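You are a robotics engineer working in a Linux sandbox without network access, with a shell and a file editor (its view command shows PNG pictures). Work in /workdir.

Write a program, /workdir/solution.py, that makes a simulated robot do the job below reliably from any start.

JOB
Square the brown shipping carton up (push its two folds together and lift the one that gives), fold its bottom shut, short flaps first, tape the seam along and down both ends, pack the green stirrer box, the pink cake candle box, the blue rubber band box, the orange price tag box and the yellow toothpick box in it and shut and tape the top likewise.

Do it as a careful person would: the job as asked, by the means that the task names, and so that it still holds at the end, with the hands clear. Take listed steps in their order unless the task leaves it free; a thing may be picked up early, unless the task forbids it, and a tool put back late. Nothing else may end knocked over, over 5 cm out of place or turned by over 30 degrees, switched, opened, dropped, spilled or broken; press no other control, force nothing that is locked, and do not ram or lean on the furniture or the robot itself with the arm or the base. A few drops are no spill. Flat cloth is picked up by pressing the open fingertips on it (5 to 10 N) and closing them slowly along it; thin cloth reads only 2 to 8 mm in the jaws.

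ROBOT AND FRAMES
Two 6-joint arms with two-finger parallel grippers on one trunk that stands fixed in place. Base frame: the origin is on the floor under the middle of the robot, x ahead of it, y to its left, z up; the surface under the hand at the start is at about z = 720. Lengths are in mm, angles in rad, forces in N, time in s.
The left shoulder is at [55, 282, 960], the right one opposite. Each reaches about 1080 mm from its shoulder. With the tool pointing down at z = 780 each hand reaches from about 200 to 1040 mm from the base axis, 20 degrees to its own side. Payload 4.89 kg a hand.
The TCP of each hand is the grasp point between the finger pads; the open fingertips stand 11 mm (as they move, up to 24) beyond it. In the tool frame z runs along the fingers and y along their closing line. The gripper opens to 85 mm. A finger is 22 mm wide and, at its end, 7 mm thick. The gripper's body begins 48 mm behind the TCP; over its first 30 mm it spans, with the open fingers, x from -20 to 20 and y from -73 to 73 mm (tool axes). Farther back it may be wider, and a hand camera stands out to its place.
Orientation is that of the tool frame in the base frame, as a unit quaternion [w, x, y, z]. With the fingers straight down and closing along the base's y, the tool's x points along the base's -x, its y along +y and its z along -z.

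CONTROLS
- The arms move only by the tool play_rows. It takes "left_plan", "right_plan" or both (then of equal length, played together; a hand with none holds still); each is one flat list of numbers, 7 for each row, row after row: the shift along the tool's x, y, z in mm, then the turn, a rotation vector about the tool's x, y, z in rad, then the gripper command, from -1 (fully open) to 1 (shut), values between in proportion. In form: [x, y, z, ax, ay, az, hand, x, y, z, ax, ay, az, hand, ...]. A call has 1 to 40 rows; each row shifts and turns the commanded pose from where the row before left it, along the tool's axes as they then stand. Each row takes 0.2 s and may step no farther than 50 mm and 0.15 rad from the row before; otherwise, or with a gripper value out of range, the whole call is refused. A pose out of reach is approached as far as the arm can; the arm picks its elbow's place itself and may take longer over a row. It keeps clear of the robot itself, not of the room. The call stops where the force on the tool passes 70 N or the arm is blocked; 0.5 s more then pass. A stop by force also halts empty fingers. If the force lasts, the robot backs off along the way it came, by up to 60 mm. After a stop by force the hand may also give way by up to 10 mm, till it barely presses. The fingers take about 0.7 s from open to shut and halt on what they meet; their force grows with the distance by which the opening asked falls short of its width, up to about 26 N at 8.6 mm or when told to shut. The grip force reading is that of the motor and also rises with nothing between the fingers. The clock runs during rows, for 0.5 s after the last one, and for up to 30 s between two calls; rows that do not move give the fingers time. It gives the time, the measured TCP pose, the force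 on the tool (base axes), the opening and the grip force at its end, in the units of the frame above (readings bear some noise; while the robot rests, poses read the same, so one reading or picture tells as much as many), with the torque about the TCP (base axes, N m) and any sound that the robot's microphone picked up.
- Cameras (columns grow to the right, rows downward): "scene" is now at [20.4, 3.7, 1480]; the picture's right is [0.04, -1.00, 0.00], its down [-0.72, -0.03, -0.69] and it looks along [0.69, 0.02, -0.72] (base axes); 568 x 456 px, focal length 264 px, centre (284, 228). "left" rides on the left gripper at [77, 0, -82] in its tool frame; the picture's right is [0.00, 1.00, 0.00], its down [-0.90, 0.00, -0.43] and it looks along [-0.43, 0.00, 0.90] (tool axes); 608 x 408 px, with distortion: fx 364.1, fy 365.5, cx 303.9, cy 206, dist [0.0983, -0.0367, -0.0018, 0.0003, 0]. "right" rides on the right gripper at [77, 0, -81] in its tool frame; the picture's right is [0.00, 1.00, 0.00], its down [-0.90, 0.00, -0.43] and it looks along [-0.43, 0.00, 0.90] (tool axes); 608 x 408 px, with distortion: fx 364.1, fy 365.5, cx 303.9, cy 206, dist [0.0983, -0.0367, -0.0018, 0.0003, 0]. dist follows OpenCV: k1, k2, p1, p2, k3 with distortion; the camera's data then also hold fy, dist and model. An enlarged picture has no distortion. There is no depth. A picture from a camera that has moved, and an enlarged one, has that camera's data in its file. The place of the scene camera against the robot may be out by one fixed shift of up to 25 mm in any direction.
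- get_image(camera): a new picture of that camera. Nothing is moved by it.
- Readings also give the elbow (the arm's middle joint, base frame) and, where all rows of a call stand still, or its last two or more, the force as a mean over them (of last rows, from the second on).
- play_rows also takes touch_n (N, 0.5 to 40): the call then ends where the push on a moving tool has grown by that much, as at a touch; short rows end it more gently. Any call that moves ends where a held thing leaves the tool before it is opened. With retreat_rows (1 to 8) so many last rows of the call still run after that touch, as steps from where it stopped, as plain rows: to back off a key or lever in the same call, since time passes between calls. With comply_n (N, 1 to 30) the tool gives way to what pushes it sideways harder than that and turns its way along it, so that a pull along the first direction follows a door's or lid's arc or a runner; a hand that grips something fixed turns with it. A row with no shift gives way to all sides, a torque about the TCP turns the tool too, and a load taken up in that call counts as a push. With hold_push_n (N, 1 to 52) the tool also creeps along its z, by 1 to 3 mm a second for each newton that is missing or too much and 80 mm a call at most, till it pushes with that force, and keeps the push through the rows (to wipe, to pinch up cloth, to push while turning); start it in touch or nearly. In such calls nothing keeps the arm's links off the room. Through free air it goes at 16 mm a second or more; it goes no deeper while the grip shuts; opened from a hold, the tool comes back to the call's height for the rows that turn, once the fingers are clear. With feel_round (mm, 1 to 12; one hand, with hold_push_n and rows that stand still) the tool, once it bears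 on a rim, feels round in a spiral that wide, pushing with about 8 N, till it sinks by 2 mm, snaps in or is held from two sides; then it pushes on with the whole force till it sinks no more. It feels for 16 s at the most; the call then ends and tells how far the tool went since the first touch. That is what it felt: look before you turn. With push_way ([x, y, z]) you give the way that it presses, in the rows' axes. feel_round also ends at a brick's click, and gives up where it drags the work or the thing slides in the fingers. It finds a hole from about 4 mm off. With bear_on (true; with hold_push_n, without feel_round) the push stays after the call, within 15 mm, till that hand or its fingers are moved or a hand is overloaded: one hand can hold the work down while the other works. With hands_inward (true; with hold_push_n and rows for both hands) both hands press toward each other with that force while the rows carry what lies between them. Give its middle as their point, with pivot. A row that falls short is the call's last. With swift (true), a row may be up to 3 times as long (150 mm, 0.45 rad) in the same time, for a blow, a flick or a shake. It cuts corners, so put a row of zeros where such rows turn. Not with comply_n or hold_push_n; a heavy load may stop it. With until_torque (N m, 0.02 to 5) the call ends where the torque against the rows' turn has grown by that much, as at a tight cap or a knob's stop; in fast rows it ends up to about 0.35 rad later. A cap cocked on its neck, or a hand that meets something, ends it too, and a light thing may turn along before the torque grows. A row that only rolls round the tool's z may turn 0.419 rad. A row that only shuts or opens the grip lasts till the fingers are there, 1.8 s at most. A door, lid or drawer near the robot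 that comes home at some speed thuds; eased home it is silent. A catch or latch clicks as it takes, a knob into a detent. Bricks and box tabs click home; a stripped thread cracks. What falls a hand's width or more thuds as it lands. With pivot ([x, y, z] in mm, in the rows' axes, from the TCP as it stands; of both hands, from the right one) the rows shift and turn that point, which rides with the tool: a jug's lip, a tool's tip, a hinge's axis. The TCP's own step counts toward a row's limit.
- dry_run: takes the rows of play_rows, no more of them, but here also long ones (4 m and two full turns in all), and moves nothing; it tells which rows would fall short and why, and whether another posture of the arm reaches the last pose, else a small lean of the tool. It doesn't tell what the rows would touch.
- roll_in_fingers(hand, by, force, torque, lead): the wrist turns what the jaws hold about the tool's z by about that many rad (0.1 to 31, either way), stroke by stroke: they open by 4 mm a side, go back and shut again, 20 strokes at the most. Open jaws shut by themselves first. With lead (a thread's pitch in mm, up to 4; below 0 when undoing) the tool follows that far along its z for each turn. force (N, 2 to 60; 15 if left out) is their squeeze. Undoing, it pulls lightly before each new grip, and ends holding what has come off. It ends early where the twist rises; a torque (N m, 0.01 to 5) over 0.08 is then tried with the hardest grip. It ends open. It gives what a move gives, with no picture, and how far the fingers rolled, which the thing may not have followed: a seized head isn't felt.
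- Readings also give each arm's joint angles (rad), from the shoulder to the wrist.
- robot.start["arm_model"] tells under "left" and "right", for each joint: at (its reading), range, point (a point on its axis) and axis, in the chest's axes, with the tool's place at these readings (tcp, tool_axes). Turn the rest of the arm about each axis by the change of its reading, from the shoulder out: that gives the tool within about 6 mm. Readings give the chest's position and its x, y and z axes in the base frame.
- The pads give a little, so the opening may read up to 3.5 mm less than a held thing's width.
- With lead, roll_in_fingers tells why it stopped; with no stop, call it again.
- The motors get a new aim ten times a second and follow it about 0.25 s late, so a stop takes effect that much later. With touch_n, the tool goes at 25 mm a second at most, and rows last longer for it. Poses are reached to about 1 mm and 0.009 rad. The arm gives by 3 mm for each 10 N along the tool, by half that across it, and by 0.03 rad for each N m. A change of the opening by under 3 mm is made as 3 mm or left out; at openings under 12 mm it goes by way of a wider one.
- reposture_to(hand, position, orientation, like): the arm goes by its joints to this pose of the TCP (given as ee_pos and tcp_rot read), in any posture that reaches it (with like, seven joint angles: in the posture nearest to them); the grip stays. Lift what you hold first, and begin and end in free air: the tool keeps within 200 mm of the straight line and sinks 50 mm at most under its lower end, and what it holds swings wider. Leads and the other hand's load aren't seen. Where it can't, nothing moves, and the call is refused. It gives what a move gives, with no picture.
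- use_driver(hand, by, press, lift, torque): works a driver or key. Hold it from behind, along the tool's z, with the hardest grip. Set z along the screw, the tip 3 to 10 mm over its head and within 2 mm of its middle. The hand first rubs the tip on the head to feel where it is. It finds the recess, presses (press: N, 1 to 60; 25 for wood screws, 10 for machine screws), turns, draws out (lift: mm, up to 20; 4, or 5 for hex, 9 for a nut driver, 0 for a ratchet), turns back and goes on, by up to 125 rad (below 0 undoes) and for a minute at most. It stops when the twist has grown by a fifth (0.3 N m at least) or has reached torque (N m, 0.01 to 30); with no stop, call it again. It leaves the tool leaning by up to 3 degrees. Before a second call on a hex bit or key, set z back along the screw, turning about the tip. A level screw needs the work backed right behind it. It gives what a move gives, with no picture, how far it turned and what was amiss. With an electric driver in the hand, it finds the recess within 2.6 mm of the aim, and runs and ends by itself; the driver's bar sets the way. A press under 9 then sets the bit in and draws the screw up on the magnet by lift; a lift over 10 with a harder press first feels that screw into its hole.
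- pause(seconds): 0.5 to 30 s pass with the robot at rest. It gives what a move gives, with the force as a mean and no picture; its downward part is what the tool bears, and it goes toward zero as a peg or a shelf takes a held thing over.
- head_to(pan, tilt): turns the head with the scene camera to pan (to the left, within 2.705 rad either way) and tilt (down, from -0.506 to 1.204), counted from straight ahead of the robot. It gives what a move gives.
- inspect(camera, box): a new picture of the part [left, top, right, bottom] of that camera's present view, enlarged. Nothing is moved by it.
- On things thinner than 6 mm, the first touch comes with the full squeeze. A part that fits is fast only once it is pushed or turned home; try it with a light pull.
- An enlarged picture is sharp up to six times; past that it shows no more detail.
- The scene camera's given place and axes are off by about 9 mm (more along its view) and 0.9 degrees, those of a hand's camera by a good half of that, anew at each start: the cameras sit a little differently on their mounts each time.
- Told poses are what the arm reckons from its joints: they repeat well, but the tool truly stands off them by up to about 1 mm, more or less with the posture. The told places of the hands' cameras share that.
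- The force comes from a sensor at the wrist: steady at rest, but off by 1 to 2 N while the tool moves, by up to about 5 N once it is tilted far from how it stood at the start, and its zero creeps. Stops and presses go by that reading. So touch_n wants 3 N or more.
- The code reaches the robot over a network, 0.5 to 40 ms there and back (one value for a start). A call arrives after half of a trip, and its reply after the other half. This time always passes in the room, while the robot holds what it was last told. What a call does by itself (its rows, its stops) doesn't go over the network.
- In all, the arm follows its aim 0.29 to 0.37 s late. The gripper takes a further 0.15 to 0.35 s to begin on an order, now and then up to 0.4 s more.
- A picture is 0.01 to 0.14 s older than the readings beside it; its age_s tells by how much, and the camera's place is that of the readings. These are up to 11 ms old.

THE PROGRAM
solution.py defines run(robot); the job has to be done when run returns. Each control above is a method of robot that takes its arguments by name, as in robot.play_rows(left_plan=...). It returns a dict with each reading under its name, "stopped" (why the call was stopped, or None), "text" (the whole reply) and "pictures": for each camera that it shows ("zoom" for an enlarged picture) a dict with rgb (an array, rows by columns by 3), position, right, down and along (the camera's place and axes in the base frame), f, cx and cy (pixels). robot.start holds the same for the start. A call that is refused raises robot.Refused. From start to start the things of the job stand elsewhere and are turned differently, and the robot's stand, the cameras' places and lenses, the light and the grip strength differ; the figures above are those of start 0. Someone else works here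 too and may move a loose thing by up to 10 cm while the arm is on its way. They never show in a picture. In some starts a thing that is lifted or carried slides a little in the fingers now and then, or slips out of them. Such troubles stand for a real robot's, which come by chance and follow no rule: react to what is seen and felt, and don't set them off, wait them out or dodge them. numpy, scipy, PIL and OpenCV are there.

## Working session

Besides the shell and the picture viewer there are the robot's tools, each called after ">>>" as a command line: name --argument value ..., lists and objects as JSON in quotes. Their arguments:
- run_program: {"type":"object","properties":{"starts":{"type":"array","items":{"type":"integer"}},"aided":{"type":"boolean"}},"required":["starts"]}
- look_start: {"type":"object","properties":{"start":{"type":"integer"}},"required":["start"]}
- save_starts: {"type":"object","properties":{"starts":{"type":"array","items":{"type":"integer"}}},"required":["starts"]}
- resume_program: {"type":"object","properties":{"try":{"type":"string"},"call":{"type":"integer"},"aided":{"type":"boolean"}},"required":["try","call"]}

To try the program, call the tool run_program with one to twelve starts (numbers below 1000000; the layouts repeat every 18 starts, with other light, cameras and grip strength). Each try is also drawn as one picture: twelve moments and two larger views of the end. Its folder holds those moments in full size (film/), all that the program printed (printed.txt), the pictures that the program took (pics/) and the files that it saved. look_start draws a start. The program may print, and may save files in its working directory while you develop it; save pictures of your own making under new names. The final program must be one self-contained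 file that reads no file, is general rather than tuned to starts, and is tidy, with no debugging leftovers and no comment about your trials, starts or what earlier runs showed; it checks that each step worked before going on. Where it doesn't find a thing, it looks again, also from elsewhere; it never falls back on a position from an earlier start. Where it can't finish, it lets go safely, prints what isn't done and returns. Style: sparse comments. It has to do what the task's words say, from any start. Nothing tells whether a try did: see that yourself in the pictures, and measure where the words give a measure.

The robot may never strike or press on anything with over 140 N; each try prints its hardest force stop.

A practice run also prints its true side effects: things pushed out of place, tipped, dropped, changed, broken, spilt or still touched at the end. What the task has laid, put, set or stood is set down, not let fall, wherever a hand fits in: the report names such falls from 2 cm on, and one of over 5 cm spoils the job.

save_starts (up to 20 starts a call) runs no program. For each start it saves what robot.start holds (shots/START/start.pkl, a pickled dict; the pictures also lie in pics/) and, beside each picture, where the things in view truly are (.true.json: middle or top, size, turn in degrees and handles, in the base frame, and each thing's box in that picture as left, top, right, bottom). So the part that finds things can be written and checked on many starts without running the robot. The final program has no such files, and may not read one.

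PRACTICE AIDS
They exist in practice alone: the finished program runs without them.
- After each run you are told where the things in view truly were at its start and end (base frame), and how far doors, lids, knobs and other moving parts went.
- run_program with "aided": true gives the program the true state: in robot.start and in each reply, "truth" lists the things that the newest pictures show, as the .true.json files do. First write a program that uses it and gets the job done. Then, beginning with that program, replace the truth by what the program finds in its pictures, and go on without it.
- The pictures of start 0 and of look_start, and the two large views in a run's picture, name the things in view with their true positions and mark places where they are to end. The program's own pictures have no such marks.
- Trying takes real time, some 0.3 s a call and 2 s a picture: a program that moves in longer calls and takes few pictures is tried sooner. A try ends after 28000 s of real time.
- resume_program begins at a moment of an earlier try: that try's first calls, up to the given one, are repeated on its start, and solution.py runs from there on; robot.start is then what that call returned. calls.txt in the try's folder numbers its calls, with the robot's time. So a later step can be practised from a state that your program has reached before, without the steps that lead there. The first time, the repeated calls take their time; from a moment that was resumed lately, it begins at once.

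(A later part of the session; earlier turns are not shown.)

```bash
        j.tumble(at(HALF_X+SKIN),at(SHUT_END),HALF_X+SKIN,SHUT_END)
        j.spread(e.box(720+SHUT_END))
        j.pack(e.box(720+SHUT_END))
        box=e.box(720+SHUT_END); log('box',box.o,box.yaw,x,y)
        j.shut(box,-58); j.take_gun(); j.tape(box); j.put_gun()
    except Trouble as t:
        import traceback; print(traceback.format_exc()[-900:]); note(j)
    print('\n'*5+' '*3000)
E
cat > dev/fake.py <<'E'
# offline stand-in robot: kinematics only, reports joint margins along the program's path
import pickle,json,glob,sys
exec(open('/workdir/dev/base.py').read()); exec(open('/workdir/dev/kin.py').read())
class Fake:
    class Refused(Exception): pass
    def __init__(s,n):
        s.start=S=pickle.load(open('/workdir/shots/%d/start.pkl'%n,'rb')); s.t=0
        s.arm={h:Arm(S['arm_model'][h],np.array(S['chest position'])) for h in HANDS}
        s.q={h:s.arm[h].q0.copy() for h in HANDS}
        s.p={h:(np.array(S[h+'_ee_pos']),q2R(S[h+'_tcp_rot'])) for h in HANDS}; s.g={h:85 for h in HANDS}
        s.bad={}
    def reply(s,stopped=None):
        r={'t':s.t,'stopped':stopped,'text':''}
        for h in HANDS:
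            x,y,z,w=Rot.from_matrix(s.p[h][1]).as_quat(); q=s.q[h]
            r.update({h+'_ee_pos':list(s.p[h][0]),h+'_tcp_rot':[w,x,y,z],h+'_contact_force':[0,0,0],h+'_finger_gap':s.g[h],h+'_joint angles':[q[0],q[1],0,*q[2:]]})
        return r
    def pause(s,seconds): s.t+=seconds; return s.reply()
    def flag(s,kind,h,val):
        f=sys._getframe(2); names=[]
        while f:
            if f.f_code.co_filename=='job' and f.f_code.co_name not in('play','move','go','both','settle','grip','<module>'): names.append('%s:%d'%(f.f_code.co_name,f.f_lineno))
            f=f.f_back
        k=(kind,h,names[0] if names else '?'); s.bad[k]=min(s.bad.get(k,1e9),val)
    def play_rows(s,touch_n=None,**plans):
        n=len(next(iter(plans.values())))//7
        if touch_n: n=max(1,int(n*0.55))
        for i in range(n):
            pts={}
            for k,rows in plans.items():
                h=k[:-5]; r=np.array(rows[7*i:7*i+7]); p,R=s.p[h]
                assert np.linalg.norm(r[:3])<=50 and np.linalg.norm(r[3:6])<=0.15 and abs(r[6])<=1,r
                s.p[h]=(p+R@r[:3],R@Rot.from_rotvec(r[3:6]).as_matrix()); s.g[h]=(1-r[6])*42.5
                A=s.arm[h]; q,e=A.ik(s.q[h],*s.p[h]); st=np.abs(q-s.q[h]).max(); s.q[h]=q
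                m=np.minimum(q-A.lim[:,0],A.lim[:,1]-q)
                if e>1: s.flag('reach',h,-e)
                elif q[2]<0.35: s.flag('stretch',h,q[2])
                m[2]=A.lim[2,1]-q[2]
                if m.min()<0.15: s.flag('limit q%d'%(m.argmin()+1),h,m.min())
                if st>0.45: s.flag('fast',h,-st)
                if abs(q[4])<0.25: s.flag('wrist',h,abs(q[4]))
            W={}
            for h in HANDS:
                p,R,pt,ax=s.arm[h].fk(s.q[h]); w2=p-242*R[:,2]
                W[h]=np.array([p-110*R[:,2],p-170*R[:,2],w2,pt[4],(pt[4]+w2)/2,pt[3]])
                if W[h][2:,2].min()<800 and W[h][2+W[h][2:,2].argmin(),0]>s.edge-50: s.flag('low',h,W[h][2:,2].min())
            d=np.linalg.norm(W['left'][:,None]-W['right'][None],axis=2).min()
            if d<140: s.flag('close','both',d)
            y=W['right'][5]
            if y[1]-s.wall<(125 if 930<y[2]<1090 else 75): s.flag('wall','right',y[1]-s.wall)
        s.t+=0.2*n+0.5
        return s.reply('stopped in row %d: changed by as much as was asked'%n if touch_n else None)
E
cat > /tmp/t.py <<'E'
exec(open('/workdir/dev/fake.py').read())
src=''.join(open('/workdir/dev/%s.py'%f).read() for f in ('core','job','truth','main'))
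open('/workdir/solution.py','w').write(src)
for n in map(int,sys.argv[1:]):
    F=Fake(n); T={}
    for f in glob.glob('/workdir/shots/%d/pics/*.true.json'%n):
        for t in json.load(open(f))['things']: T[t['name']]=t
    M={}; exec(compile(src,'job','exec'),M)
    g=[t for k,t in T.items() if 'green' in k][0]
    T.setdefault('long goods board',{'centre':[g['centre'][0]+125,g['centre'][1],730],'yaw':-90})
    sh=T['short goods board']['centre']
    T.setdefault('red tape gun',{'centre':[sh[0]+50,sh[1]-170,749],'yaw':6})
    F.edge=T['long goods board']['centre'][0]-199; F.wall=T['red tape gun']['centre'][1]-205
    def find(s,name,*c):
        if name=='inside':
            j=M['JOB']; return {'top':[np.clip(700,j.edge+100,j.edge+140),(j.long.o[1]-75+j.short.o[1]+55)/2],'yaw':0}
        return [t for k,t in T.items() if (k=='brown shipping carton' if name=='carton' else name in k)][0]
    M['Eyes'].find=find; M['note']=lambda *a:''; M['log']=lambda *a:None
    def sl(s,flat,goal,f=M['Job'].slide_flat):
        f(s,flat,goal); T['brown shipping carton']={'centre':list(goal(0,70)),'yaw':goal.yaw-90}
    M['Job'].slide_flat=sl; M['print']=lambda x:print(x.strip()) if x.strip() else None
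    M['run'](F); print('== start',n,'edge',F.edge,'t %.0f'%F.t,'; '.join('%s %s %s %.2f'%(*k,v) for k,v in F.bad.items()))
E
cp /tmp/t.py dev/check.py; python3 dev/check.py 0 12 14 15 4
```

```text
== start 0 edge 551.0 t 352 wall right square:247 116.16; wall right square:250 116.16; wall right square:251 116.16; wall right tumble:274 113.84; limit q6 left shut:321 -8.37; limit q6 right shut:321 -8.14; limit q6 left shut:323 -8.37; limit q6 right shut:323 -8.15; close both shut:323 127.76; limit q6 left shut:325 -8.33; limit q6 right shut:325 -8.15; close both shut:325 128.05; limit q6 right shut:334 -8.05; limit q6 right shut:335 -8.04; limit q6 right shut:336 -8.04; limit q6 left shut:344 -9.90; limit q6 left shut:345 -10.07; limit q6 right shut:346 -7.99; limit q6 left shut:347 -10.07; limit q6 right take_gun:354 -9.32; limit q6 right take_gun:358 -9.42; limit q6 right take_gun:359 -9.32; limit q6 right take_gun:360 -9.32; limit q6 right take_gun:363 -9.49; limit q6 right tape:401 -11.19; limit q6 right feel:385 -11.27; limit q6 right feel:387 -11.27; limit q6 right roll:394 -11.26; limit q6 right tape:405 -11.20; limit q6 right tape:406 -11.20; limit q6 left tape:409 -10.08; limit q6 left tape:412 -8.25; limit q6 left tape:413 -8.25; limit q6 left tape:414 -8.25; limit q6 right tape:416 -11.27; limit q6 right tape:419 -11.28; limit q6 left tape:421 -8.25; limit q6 right tape:421 -11.29; limit q6 right put_gun:368 -10.63; limit q6 right put_gun:369 -9.32; limit q6 right put_gun:371 -9.32; limit q6 right put_gun:372 -9.42; limit q6 left tumble:274 -4.81; limit q6 right tumble:274 -4.47; limit q6 left tumble:275 -4.88; limit q6 right tumble:275 -4.59; limit q6 left tumble:282 -4.91; limit q6 right tumble:282 -4.68; limit q6 left tumble:284 -4.87; limit q6 right tumble:284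 -4.68; limit q6 left tumble:285 -4.86; limit q6 right tumble:285 -4.67; limit q6 left tumble:286 -4.81; limit q6 right tumble:286 -4.60; limit q6 left spread:303 -8.25; limit q6 right spread:303 -8.09; limit q6 left spread:304 -8.24; limit q6 right spread:304 -8.08; limit q6 left spread:306 -8.18; limit q6 right spread:306 -8.01; limit q6 left pack_one:438 -8.14; limit q6 left pack_one:443 -8.11; limit q6 left pack_one:444 -8.11; limit q6 left pack_one:445 -8.11; limit q6 left pack_one:448 -8.43; limit q6 left pack_one:449 -8.43; limit q6 left pack_one:452 -8.43; limit q6 left pack_one:454 -8.43; limit q6 left pack_one:455 -8.43; limit q6 left pack_one:456 -8.38; limit q6 left pack_one:451 -8.43; limit q6 right pack_one:438 -7.98; limit q6 right pack_one:443 -8.02; limit q6 right pack_one:444 -8.02; limit q6 right pack_one:445 -8.02; limit q6 right pack_one:448 -8.30; limit q6 right pack_one:449 -8.30; limit q6 right pack_one:451 -8.29; limit q6 right pack_one:452 -8.30; limit q6 right pack_one:454 -8.30; limit q6 right pack_one:455 -8.30; limit q6 right pack_one:456 -8.24
== start 12 edge 634.0 t 354 wall right square:247 109.61; wall right square:250 109.61; wall right square:251 109.61; wall right tumble:274 108.32; limit q6 left shut:321 -8.36; limit q6 right shut:321 -8.12; stretch right shut:321 0.31; limit q6 left shut:323 -8.35; limit q6 right shut:323 -8.13; close both shut:323 127.75; limit q6 left shut:325 -8.32; limit q6 right shut:325 -8.13; close both shut:325 128.05; limit q6 right shut:334 -8.04; limit q6 right shut:335 -8.02; limit q6 right shut:336 -8.02; limit q6 left shut:344 -9.88; limit q6 left shut:345 -10.04; limit q6 right shut:346 -7.97; limit q6 left shut:347 -10.04; limit q6 right take_gun:354 -9.32; limit q6 right take_gun:358 -9.44; limit q6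 right take_gun:359 -9.35; limit q6 right take_gun:360 -9.35; limit q6 right take_gun:363 -9.49; limit q6 right tape:401 -11.18; limit q6 right feel:385 -11.23; limit q6 right feel:387 -11.23; limit q6 right roll:394 -11.22; limit q6 right tape:405 -11.18; limit q6 right tape:406 -11.18; limit q6 left tape:409 -10.05; limit q6 left tape:412 -8.24; limit q6 left tape:413 -8.24; limit q6 left tape:414 -8.24; limit q6 right tape:416 -11.23; limit q6 right tape:419 -11.24; limit q6 left tape:421 -8.24; limit q6 right tape:421 -11.25; limit q6 right put_gun:368 -10.64; limit q6 right put_gun:369 -9.35; limit q6 right put_gun:371 -9.35; limit q6 right put_gun:372 -9.44; limit q6 left tumble:274 -4.83; limit q6 right tumble:274 -4.48; limit q6 left tumble:275 -4.89; limit q6 right tumble:275 -4.58; limit q6 left tumble:282 -4.92; limit q6 right tumble:282 -4.67; limit q6 left tumble:284 -4.88; limit q6 right tumble:284 -4.67; limit q6 left tumble:285 -4.87; limit q6 right tumble:285 -4.67; limit q6 left tumble:286 -4.82; limit q6 right tumble:286 -4.60; limit q6 left spread:303 -8.24; limit q6 right spread:303 -8.07; limit q6 left spread:304 -8.23; limit q6 right spread:304 -8.06; limit q6 left spread:306 -8.18; limit q6 right spread:306 -8.00; limit q6 left pack_one:438 -8.14; limit q6 left pack_one:443 -8.67; limit q6 left pack_one:444 -8.67; limit q6 left pack_one:445 -8.67; limit q6 left pack_one:448 -8.67; limit q6 left pack_one:449 -8.41; limit q6 left pack_one:452 -8.42; limit q6 left pack_one:454 -8.42; limit q6 left pack_one:455 -8.42; limit q6 left pack_one:456 -8.37; limit q6 left pack_one:451 -8.42; limit q6 right pack_one:438 -7.97; limit q6 right pack_one:443 -7.92; limit q6 right pack_one:444 -7.92; limit q6 right pack_one:445 -7.92; limit q6 right pack_one:448 -8.27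; limit q6 right pack_one:449 -8.27; limit q6 right pack_one:451 -8.26; limit q6 right pack_one:452 -8.27; limit q6 right pack_one:454 -8.27; limit q6 right pack_one:455 -8.27; limit q6 right pack_one:456 -8.22
== start 14 edge 551.0 t 353 wall right square:247 117.46; wall right square:250 117.46; wall right square:251 117.46; wall right tumble:274 114.88; limit q6 left shut:321 -8.38; limit q6 right shut:321 -8.13; limit q6 left shut:323 -8.38; limit q6 right shut:323 -8.14; close both shut:323 127.75; limit q6 left shut:325 -8.34; limit q6 right shut:325 -8.14; close both shut:325 128.05; limit q6 right shut:334 -8.04; limit q6 right shut:335 -8.02; limit q6 right shut:336 -8.02; limit q6 left shut:344 -9.91; limit q6 left shut:345 -10.08; limit q6 right shut:346 -7.98; limit q6 left shut:347 -10.08; limit q6 right take_gun:354 -9.29; limit q6 right take_gun:358 -9.40; limit q6 right take_gun:359 -9.29; limit q6 right take_gun:360 -9.29; limit q6 right take_gun:363 -9.47; limit q6 right tape:401 -11.18; limit q6 right feel:385 -11.25; limit q6 right feel:387 -11.25; limit q6 right roll:394 -11.24; limit q6 right tape:405 -11.18; limit q6 right tape:406 -11.18; limit q6 left tape:409 -10.09; limit q6 left tape:412 -8.26; limit q6 left tape:413 -8.26; limit q6 left tape:414 -8.26; limit q6 right tape:416 -11.25; limit q6 right tape:419 -11.26; limit q6 left tape:421 -8.26; limit q6 right tape:421 -11.26; limit q6 right put_gun:368 -10.60; limit q6 right put_gun:369 -9.29; limit q6 right put_gun:371 -9.29; limit q6 right put_gun:372 -9.40; limit q6 left tumble:274 -4.83; limit q6 right tumble:274 -4.44; limit q6 left tumble:275 -4.90; limit q6 right tumble:275 -4.56; limit q6 left tumble:282 -4.93; limit q6 right tumble:282 -4.67; limit q6 left tumble:284 -4.89; limit q6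 right tumble:284 -4.67; limit q6 left tumble:285 -4.88; limit q6 right tumble:285 -4.66; limit q6 left tumble:286 -4.82; limit q6 right tumble:286 -4.59; limit q6 left spread:303 -8.26; limit q6 right spread:303 -8.08; limit q6 left spread:304 -8.25; limit q6 right spread:304 -8.06; limit q6 left spread:306 -8.19; limit q6 right spread:306 -8.00; limit q6 left pack_one:438 -8.15; limit q6 left pack_one:443 -8.27; limit q6 left pack_one:444 -8.27; limit q6 left pack_one:445 -8.27; limit q6 left pack_one:448 -8.44; limit q6 left pack_one:449 -8.44; limit q6 left pack_one:452 -8.44; limit q6 left pack_one:454 -8.44; limit q6 left pack_one:455 -8.44; limit q6 left pack_one:456 -8.39; limit q6 left pack_one:451 -8.44; limit q6 right pack_one:438 -7.97; limit q6 right pack_one:443 -8.04; limit q6 right pack_one:444 -8.04; limit q6 right pack_one:445 -8.04; limit q6 right pack_one:448 -8.29; limit q6 right pack_one:449 -8.29; limit q6 right pack_one:451 -8.28; limit q6 right pack_one:452 -8.29; limit q6 right pack_one:454 -8.29; limit q6 right pack_one:455 -8.29; limit q6 right pack_one:456 -8.23
== start 15 edge 548.0 t 352 limit q6 left shut:321 -8.51; limit q6 right shut:321 -8.00; limit q6 left shut:323 -8.50; limit q6 right shut:323 -8.01; close both shut:323 127.75; limit q6 left shut:325 -8.46; limit q6 right shut:325 -8.01; close both shut:325 128.04; limit q6 right shut:334 -7.89; limit q6 right shut:335 -7.84; limit q6 right shut:336 -7.84; limit q6 left shut:344 -10.05; limit q6 left shut:345 -10.19; limit q6 right shut:346 -7.80; limit q6 left shut:347 -10.19; limit q6 right take_gun:354 -9.17; limit q6 right take_gun:358 -9.23; limit q6 right take_gun:359 -9.14; limit q6 right take_gun:360 -9.14; limit q6 right take_gun:363 -9.31; limit q6 right tape:401 -11.01; limit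 q6 right feel:385 -11.01; limit q6 right feel:387 -11.00; limit q6 right roll:394 -11.00; limit q6 right tape:405 -11.00; limit q6 right tape:406 -11.00; limit q6 left tape:409 -10.20; limit q6 left tape:412 -8.39; limit q6 left tape:413 -8.39; limit q6 left tape:414 -8.39; limit q6 right tape:416 -10.91; limit q6 right tape:419 -10.89; limit q6 left tape:421 -8.39; limit q6 right tape:421 -10.93; limit q6 right put_gun:368 -10.29; limit q6 right put_gun:369 -9.14; limit q6 right put_gun:371 -9.14; limit q6 right put_gun:372 -9.23; limit q6 left tumble:274 -5.02; limit q6 right tumble:274 -4.16; limit q6 left tumble:275 -5.06; limit q6 right tumble:275 -4.14; limit q6 left tumble:282 -5.21; limit q6 right tumble:282 -4.54; limit q6 left tumble:284 -5.13; limit q6 right tumble:284 -4.54; limit q6 left tumble:285 -5.12; limit q6 right tumble:285 -4.53; limit q6 left tumble:286 -5.07; limit q6 right tumble:286 -4.45; limit q6 left spread:303 -8.40; limit q6 right spread:303 -7.92; limit q6 left spread:304 -8.38; limit q6 right spread:304 -7.90; limit q6 left spread:306 -8.33; limit q6 right spread:306 -7.84; limit q6 left pack_one:438 -8.28; limit q6 left pack_one:443 -8.23; limit q6 left pack_one:444 -8.23; limit q6 left pack_one:445 -8.23; limit q6 left pack_one:448 -8.54; stretch left pack_one:448 0.35; limit q6 left pack_one:449 -8.54; limit q6 left pack_one:452 -8.55; limit q6 left pack_one:454 -8.55; limit q6 left pack_one:455 -8.55; limit q6 left pack_one:456 -8.50; limit q6 left pack_one:451 -8.55; limit q6 right pack_one:438 -7.82; limit q6 right pack_one:443 -7.86; limit q6 right pack_one:444 -7.86; limit q6 right pack_one:445 -7.86; limit q6 right pack_one:448 -8.15; limit q6 right pack_one:449 -8.15; limit q6 right pack_one:451 -8.15; limit q6 right pack_one:452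 -8.15; limit q6 right pack_one:454 -8.15; limit q6 right pack_one:455 -8.15; limit q6 right pack_one:456 -8.09; fast right tape:421 -0.49
== start 4 edge 635.0 t 353 stretch left square:247 -0.00; stretch left square:250 0.25; limit q6 left shut:321 -8.47; limit q6 right shut:321 -8.01; limit q6 left shut:323 -8.46; limit q6 right shut:323 -8.01; close both shut:323 127.75; limit q6 left shut:325 -8.42; limit q6 right shut:325 -8.01; close both shut:325 128.05; limit q6 right shut:334 -7.90; limit q6 right shut:335 -7.86; limit q6 right shut:336 -7.86; limit q6 left shut:344 -10.00; limit q6 left shut:345 -10.14; limit q6 right shut:346 -7.82; limit q6 left shut:347 -10.14; limit q6 right take_gun:354 -9.21; limit q6 right take_gun:358 -9.32; limit q6 right take_gun:359 -9.24; limit q6 right take_gun:360 -9.24; limit q6 right take_gun:363 -9.39; limit q6 right tape:401 -11.02; limit q6 right feel:385 -11.02; limit q6 right feel:387 -11.02; limit q6 right roll:394 -11.02; limit q6 right tape:405 -11.02; limit q6 right tape:406 -11.01; limit q6 left tape:409 -10.15; limit q6 left tape:412 -8.36; limit q6 left tape:413 -8.36; limit q6 left tape:414 -8.36; limit q6 right tape:416 -10.96; limit q6 right tape:419 -10.95; limit q6 left tape:421 -8.36; limit q6 right tape:421 -10.96; limit q6 right put_gun:368 -10.38; limit q6 right put_gun:369 -9.24; limit q6 right put_gun:371 -9.24; limit q6 right put_gun:372 -9.32; limit q6 left tumble:274 -5.00; limit q6 right tumble:274 -4.20; limit q6 left tumble:275 -5.04; limit q6 right tumble:275 -4.23; limit q6 left tumble:282 -5.17; limit q6 right tumble:282 -4.56; limit q6 left tumble:284 -5.10; limit q6 right tumble:284 -4.56; limit q6 left tumble:285 -5.09; limit q6 right tumble:285 -4.55; limit q6 left tumble:286 -5.04; limit q6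 right tumble:286 -4.48; limit q6 left spread:303 -8.36; limit q6 right spread:303 -7.93; limit q6 left spread:304 -8.35; limit q6 right spread:304 -7.91; limit q6 left spread:306 -8.30; limit q6 right spread:306 -7.85; limit q6 left pack_one:438 -8.26; limit q6 left pack_one:443 -8.19; limit q6 left pack_one:444 -8.19; limit q6 left pack_one:445 -8.19; limit q6 left pack_one:448 -8.51; stretch left pack_one:448 -1.15; reach left pack_one:448 -29.99; reach left pack_one:449 -23.80; limit q6 left pack_one:449 -8.51; fast left pack_one:449 -0.72; stretch left pack_one:449 -0.80; stretch left pack_one:452 -0.84; limit q6 left pack_one:452 -8.51; stretch left pack_one:454 -0.84; limit q6 left pack_one:454 -8.51; stretch left pack_one:455 -0.83; limit q6 left pack_one:455 -8.51; reach left pack_one:455 -30.29; stretch left pack_one:456 -1.23; limit q6 left pack_one:456 -8.47; stretch left pack_one:438 -1.08; stretch left pack_one:443 -1.15; stretch left pack_one:444 -1.16; stretch left pack_one:445 -1.16; stretch left pack_one:451 -0.84; limit q6 left pack_one:451 -8.51; limit q6 right pack_one:438 -7.83; limit q6 right pack_one:443 -7.88; limit q6 right pack_one:444 -7.88; limit q6 right pack_one:445 -7.88; limit q6 right pack_one:448 -8.15; limit q6 right pack_one:449 -8.15; limit q6 right pack_one:451 -8.14; limit q6 right pack_one:452 -8.15; limit q6 right pack_one:454 -8.15; limit q6 right pack_one:455 -8.15; limit q6 right pack_one:456 -8.08; stretch left shut:321 -1.22; stretch left shut:323 -1.14; stretch left shut:325 -0.93; stretch left shut:344 -1.65; stretch left shut:345 -1.63; stretch left shut:347 -1.34; stretch left tape:409 -1.62; stretch left tape:412 -1.38; stretch left tape:413 -0.89; stretch left tape:414 -0.89; stretch left tape:421 -1.31
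```

```bash
cd /workdir; wc -l dev/*.py; cat dev/core.py
```

```text
   72 dev/base.py
   32 dev/cam.py
   22 dev/check.py
  160 dev/core.py
   37 dev/e.py
  122 dev/e_flaps.py
   95 dev/e_flip.py
   63 dev/e_sq.py
   52 dev/fake.py
  297 dev/job.py
   36 dev/kin.py
   31 dev/main.py
   12 dev/mont.py
    5 dev/off.py
   31 dev/truth.py
 1067 total
import re

import cv2
import numpy as np
from scipy.optimize import least_squares, minimize
from scipy.spatial.transform import Rotation

HANDS = ('left', 'right')
SIDE = {'left': 1, 'right': -1}
DOWN = np.diag([-1., 1., -1.])
OPEN, SHUT = 85., 0.


class Trouble(Exception):
    pass


def V(*a):
    return np.array(a, float)


def Rx(deg):
    return Rotation.from_euler('x', deg, degrees=True).as_matrix()


def Ry(deg):
    return Rotation.from_euler('y', deg, degrees=True).as_matrix()


def Rz(deg):
    return Rotation.from_euler('z', deg, degrees=True).as_matrix()


def sin(deg):
    return np.sin(np.radians(deg))


def cos(deg):
    return np.cos(np.radians(deg))


def wrap(deg, period=180):
    return (deg + period / 2) % period - period / 2


UP = V(0, 0, 1)


def reach(gap):
    """How far the fingertips stand beyond the TCP at this opening."""
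    return 23.7 - 57.15 * (0.9936 - np.sqrt(1 - (gap / 114.3 - 0.113) ** 2))


def tip_at(point, R, gap, x=0., y=0.):
    """The pose that puts the point (x, y) of the fingertips' plane on the given point."""
    return point - R @ V(x, y, reach(gap)), R, gap


def flat_side(hand, lean=0.):
    """Fingers down, closing along x, camera outward, leaning outward."""
    return Rx(-SIDE[hand] * lean) @ Rz(-90 * SIDE[hand]) @ DOWN


def shifted(pose, by):
    return (pose[0] + by,) + tuple(pose[1:])


class Arms:
    """Straight-line moves of both hands. A pose is (position, axes, opening)."""

    def __init__(self, robot):
        self.robot = robot
        self.now = robot.start if 'left_ee_pos' in robot.start else robot.pause(seconds=0.5)
        self.aim = {h: self.pose(h) + (min(self.gap(h), OPEN),) for h in HANDS}

    def pose(self, hand):
        w, x, y, z = self.now[hand + '_tcp_rot']
        return V(*self.now[hand + '_ee_pos']), Rotation.from_quat([x, y, z, w]).as_matrix()

    def force(self, hand):
        return V(*self.now[hand + '_contact_force'])

    def gap(self, hand):
        return self.now[hand + '_finger_gap']

    def lag(self, hand):
        return self.pose(hand)[0] - self.aim[hand][0]

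    def rest(self, seconds=0.5):
        self.now = self.robot.pause(seconds=seconds)

    def play(self, paths, **options):
        """Plays one pose a row; returns why it stopped, or None."""
        count, first = len(next(iter(paths.values()))), 0
        while first < count:
            plans, last = {}, min(count, first + 40)
            for hand, path in paths.items():
                (p, R, _), rows = self.aim[hand], []
                for p1, R1, gap in path[first:last]:
                    rows += [*R.T @ (p1 - p), *Rotation.from_matrix(R.T @ R1).as_rotvec(), 1 - 2 * gap / OPEN]
                    p, R = p1, R1
                plans[hand + '_plan'] = [round(float(v), 5) for v in rows]
                self.aim[hand] = path[last - 1]
            self.now = self.robot.play_rows(**plans, **options)
            why = self.now['stopped']
            if why:
                row = re.search(r'row (\d+)', why)
                self.row = first + (int(row.group(1)) if row else 1) - 1
                for hand, path in paths.items():
                    self.aim[hand] = self.pose(hand) + (path[min(self.row, count - 1)][2],)
                return why
            first = last

    def rows(self, ways, step, turn):
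        at = {h: self.aim[h] for h in ways}
        paths = {h: [] for h in ways}
        for i in range(max(map(len, ways.values()))):
            goal = {h: (tuple(w[min(i, len(w) - 1)]) + at[h][len(w[min(i, len(w) - 1)]):]) for h, w in ways.items()}
            spin = {h: Rotation.from_matrix(at[h][1].T @ goal[h][1]).as_rotvec() for h in ways}
            n = max(max(np.linalg.norm(goal[h][0] - at[h][0]) / step, np.linalg.norm(spin[h]) / turn) for h in ways)
            n = max(1, int(np.ceil(n)))
            for h in ways:
                paths[h] += [(at[h][0] + (goal[h][0] - at[h][0]) * k / n,
                              at[h][1] @ Rotation.from_rotvec(spin[h] * k / n).as_matrix(), goal[h][2])
                             for k in range(1, n + 1)]
            at = goal
        return paths

    def move(self, left=None, right=None, step=45., turn=0.14, touch=None):
        """Goes through the poses (a short tuple keeps the rest). With touch, returns whether it touched."""
        ways = {h: w if isinstance(w, list) else [w] for h, w in zip(HANDS, (left, right)) if w is not None}
        paths = self.rows(ways, step, turn)
        for _ in range(6):
            why = self.play(paths, **({'touch_n': touch} if touch else {}))
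            if not why:
                break
            if 'left the tool' in why:
                paths = self.rows({h: path[self.row:] or path[-1:] for h, path in paths.items()}, 48, 0.145)
            elif touch and 'as much as was asked' in why:
                return True
            else:
                raise Trouble(why)
        for hand in ways:
            if np.linalg.norm(self.lag(hand)) > 25:
                self.aim[hand] = self.pose(hand) + self.aim[hand][2:]
                raise Trouble('the %s hand fell short of its aim' % hand)
        return False

    def go(self, hand, way, **options):
        return self.move(**{hand: way}, **options)

    def by(self, hand, shift):
        return (self.aim[hand][0] + shift,)

    def grip(self, hand, gap):
        self.play({hand: [self.aim[hand][:2] + (gap,)]})

    def settle(self, **poses):
        """Takes up the arms' give, so that loaded hands truly stand at these poses."""
        self.move(**{h: shifted(p, -np.clip(self.lag(h), -8, 8)) for h, p in poses.items()}, step=4)
```

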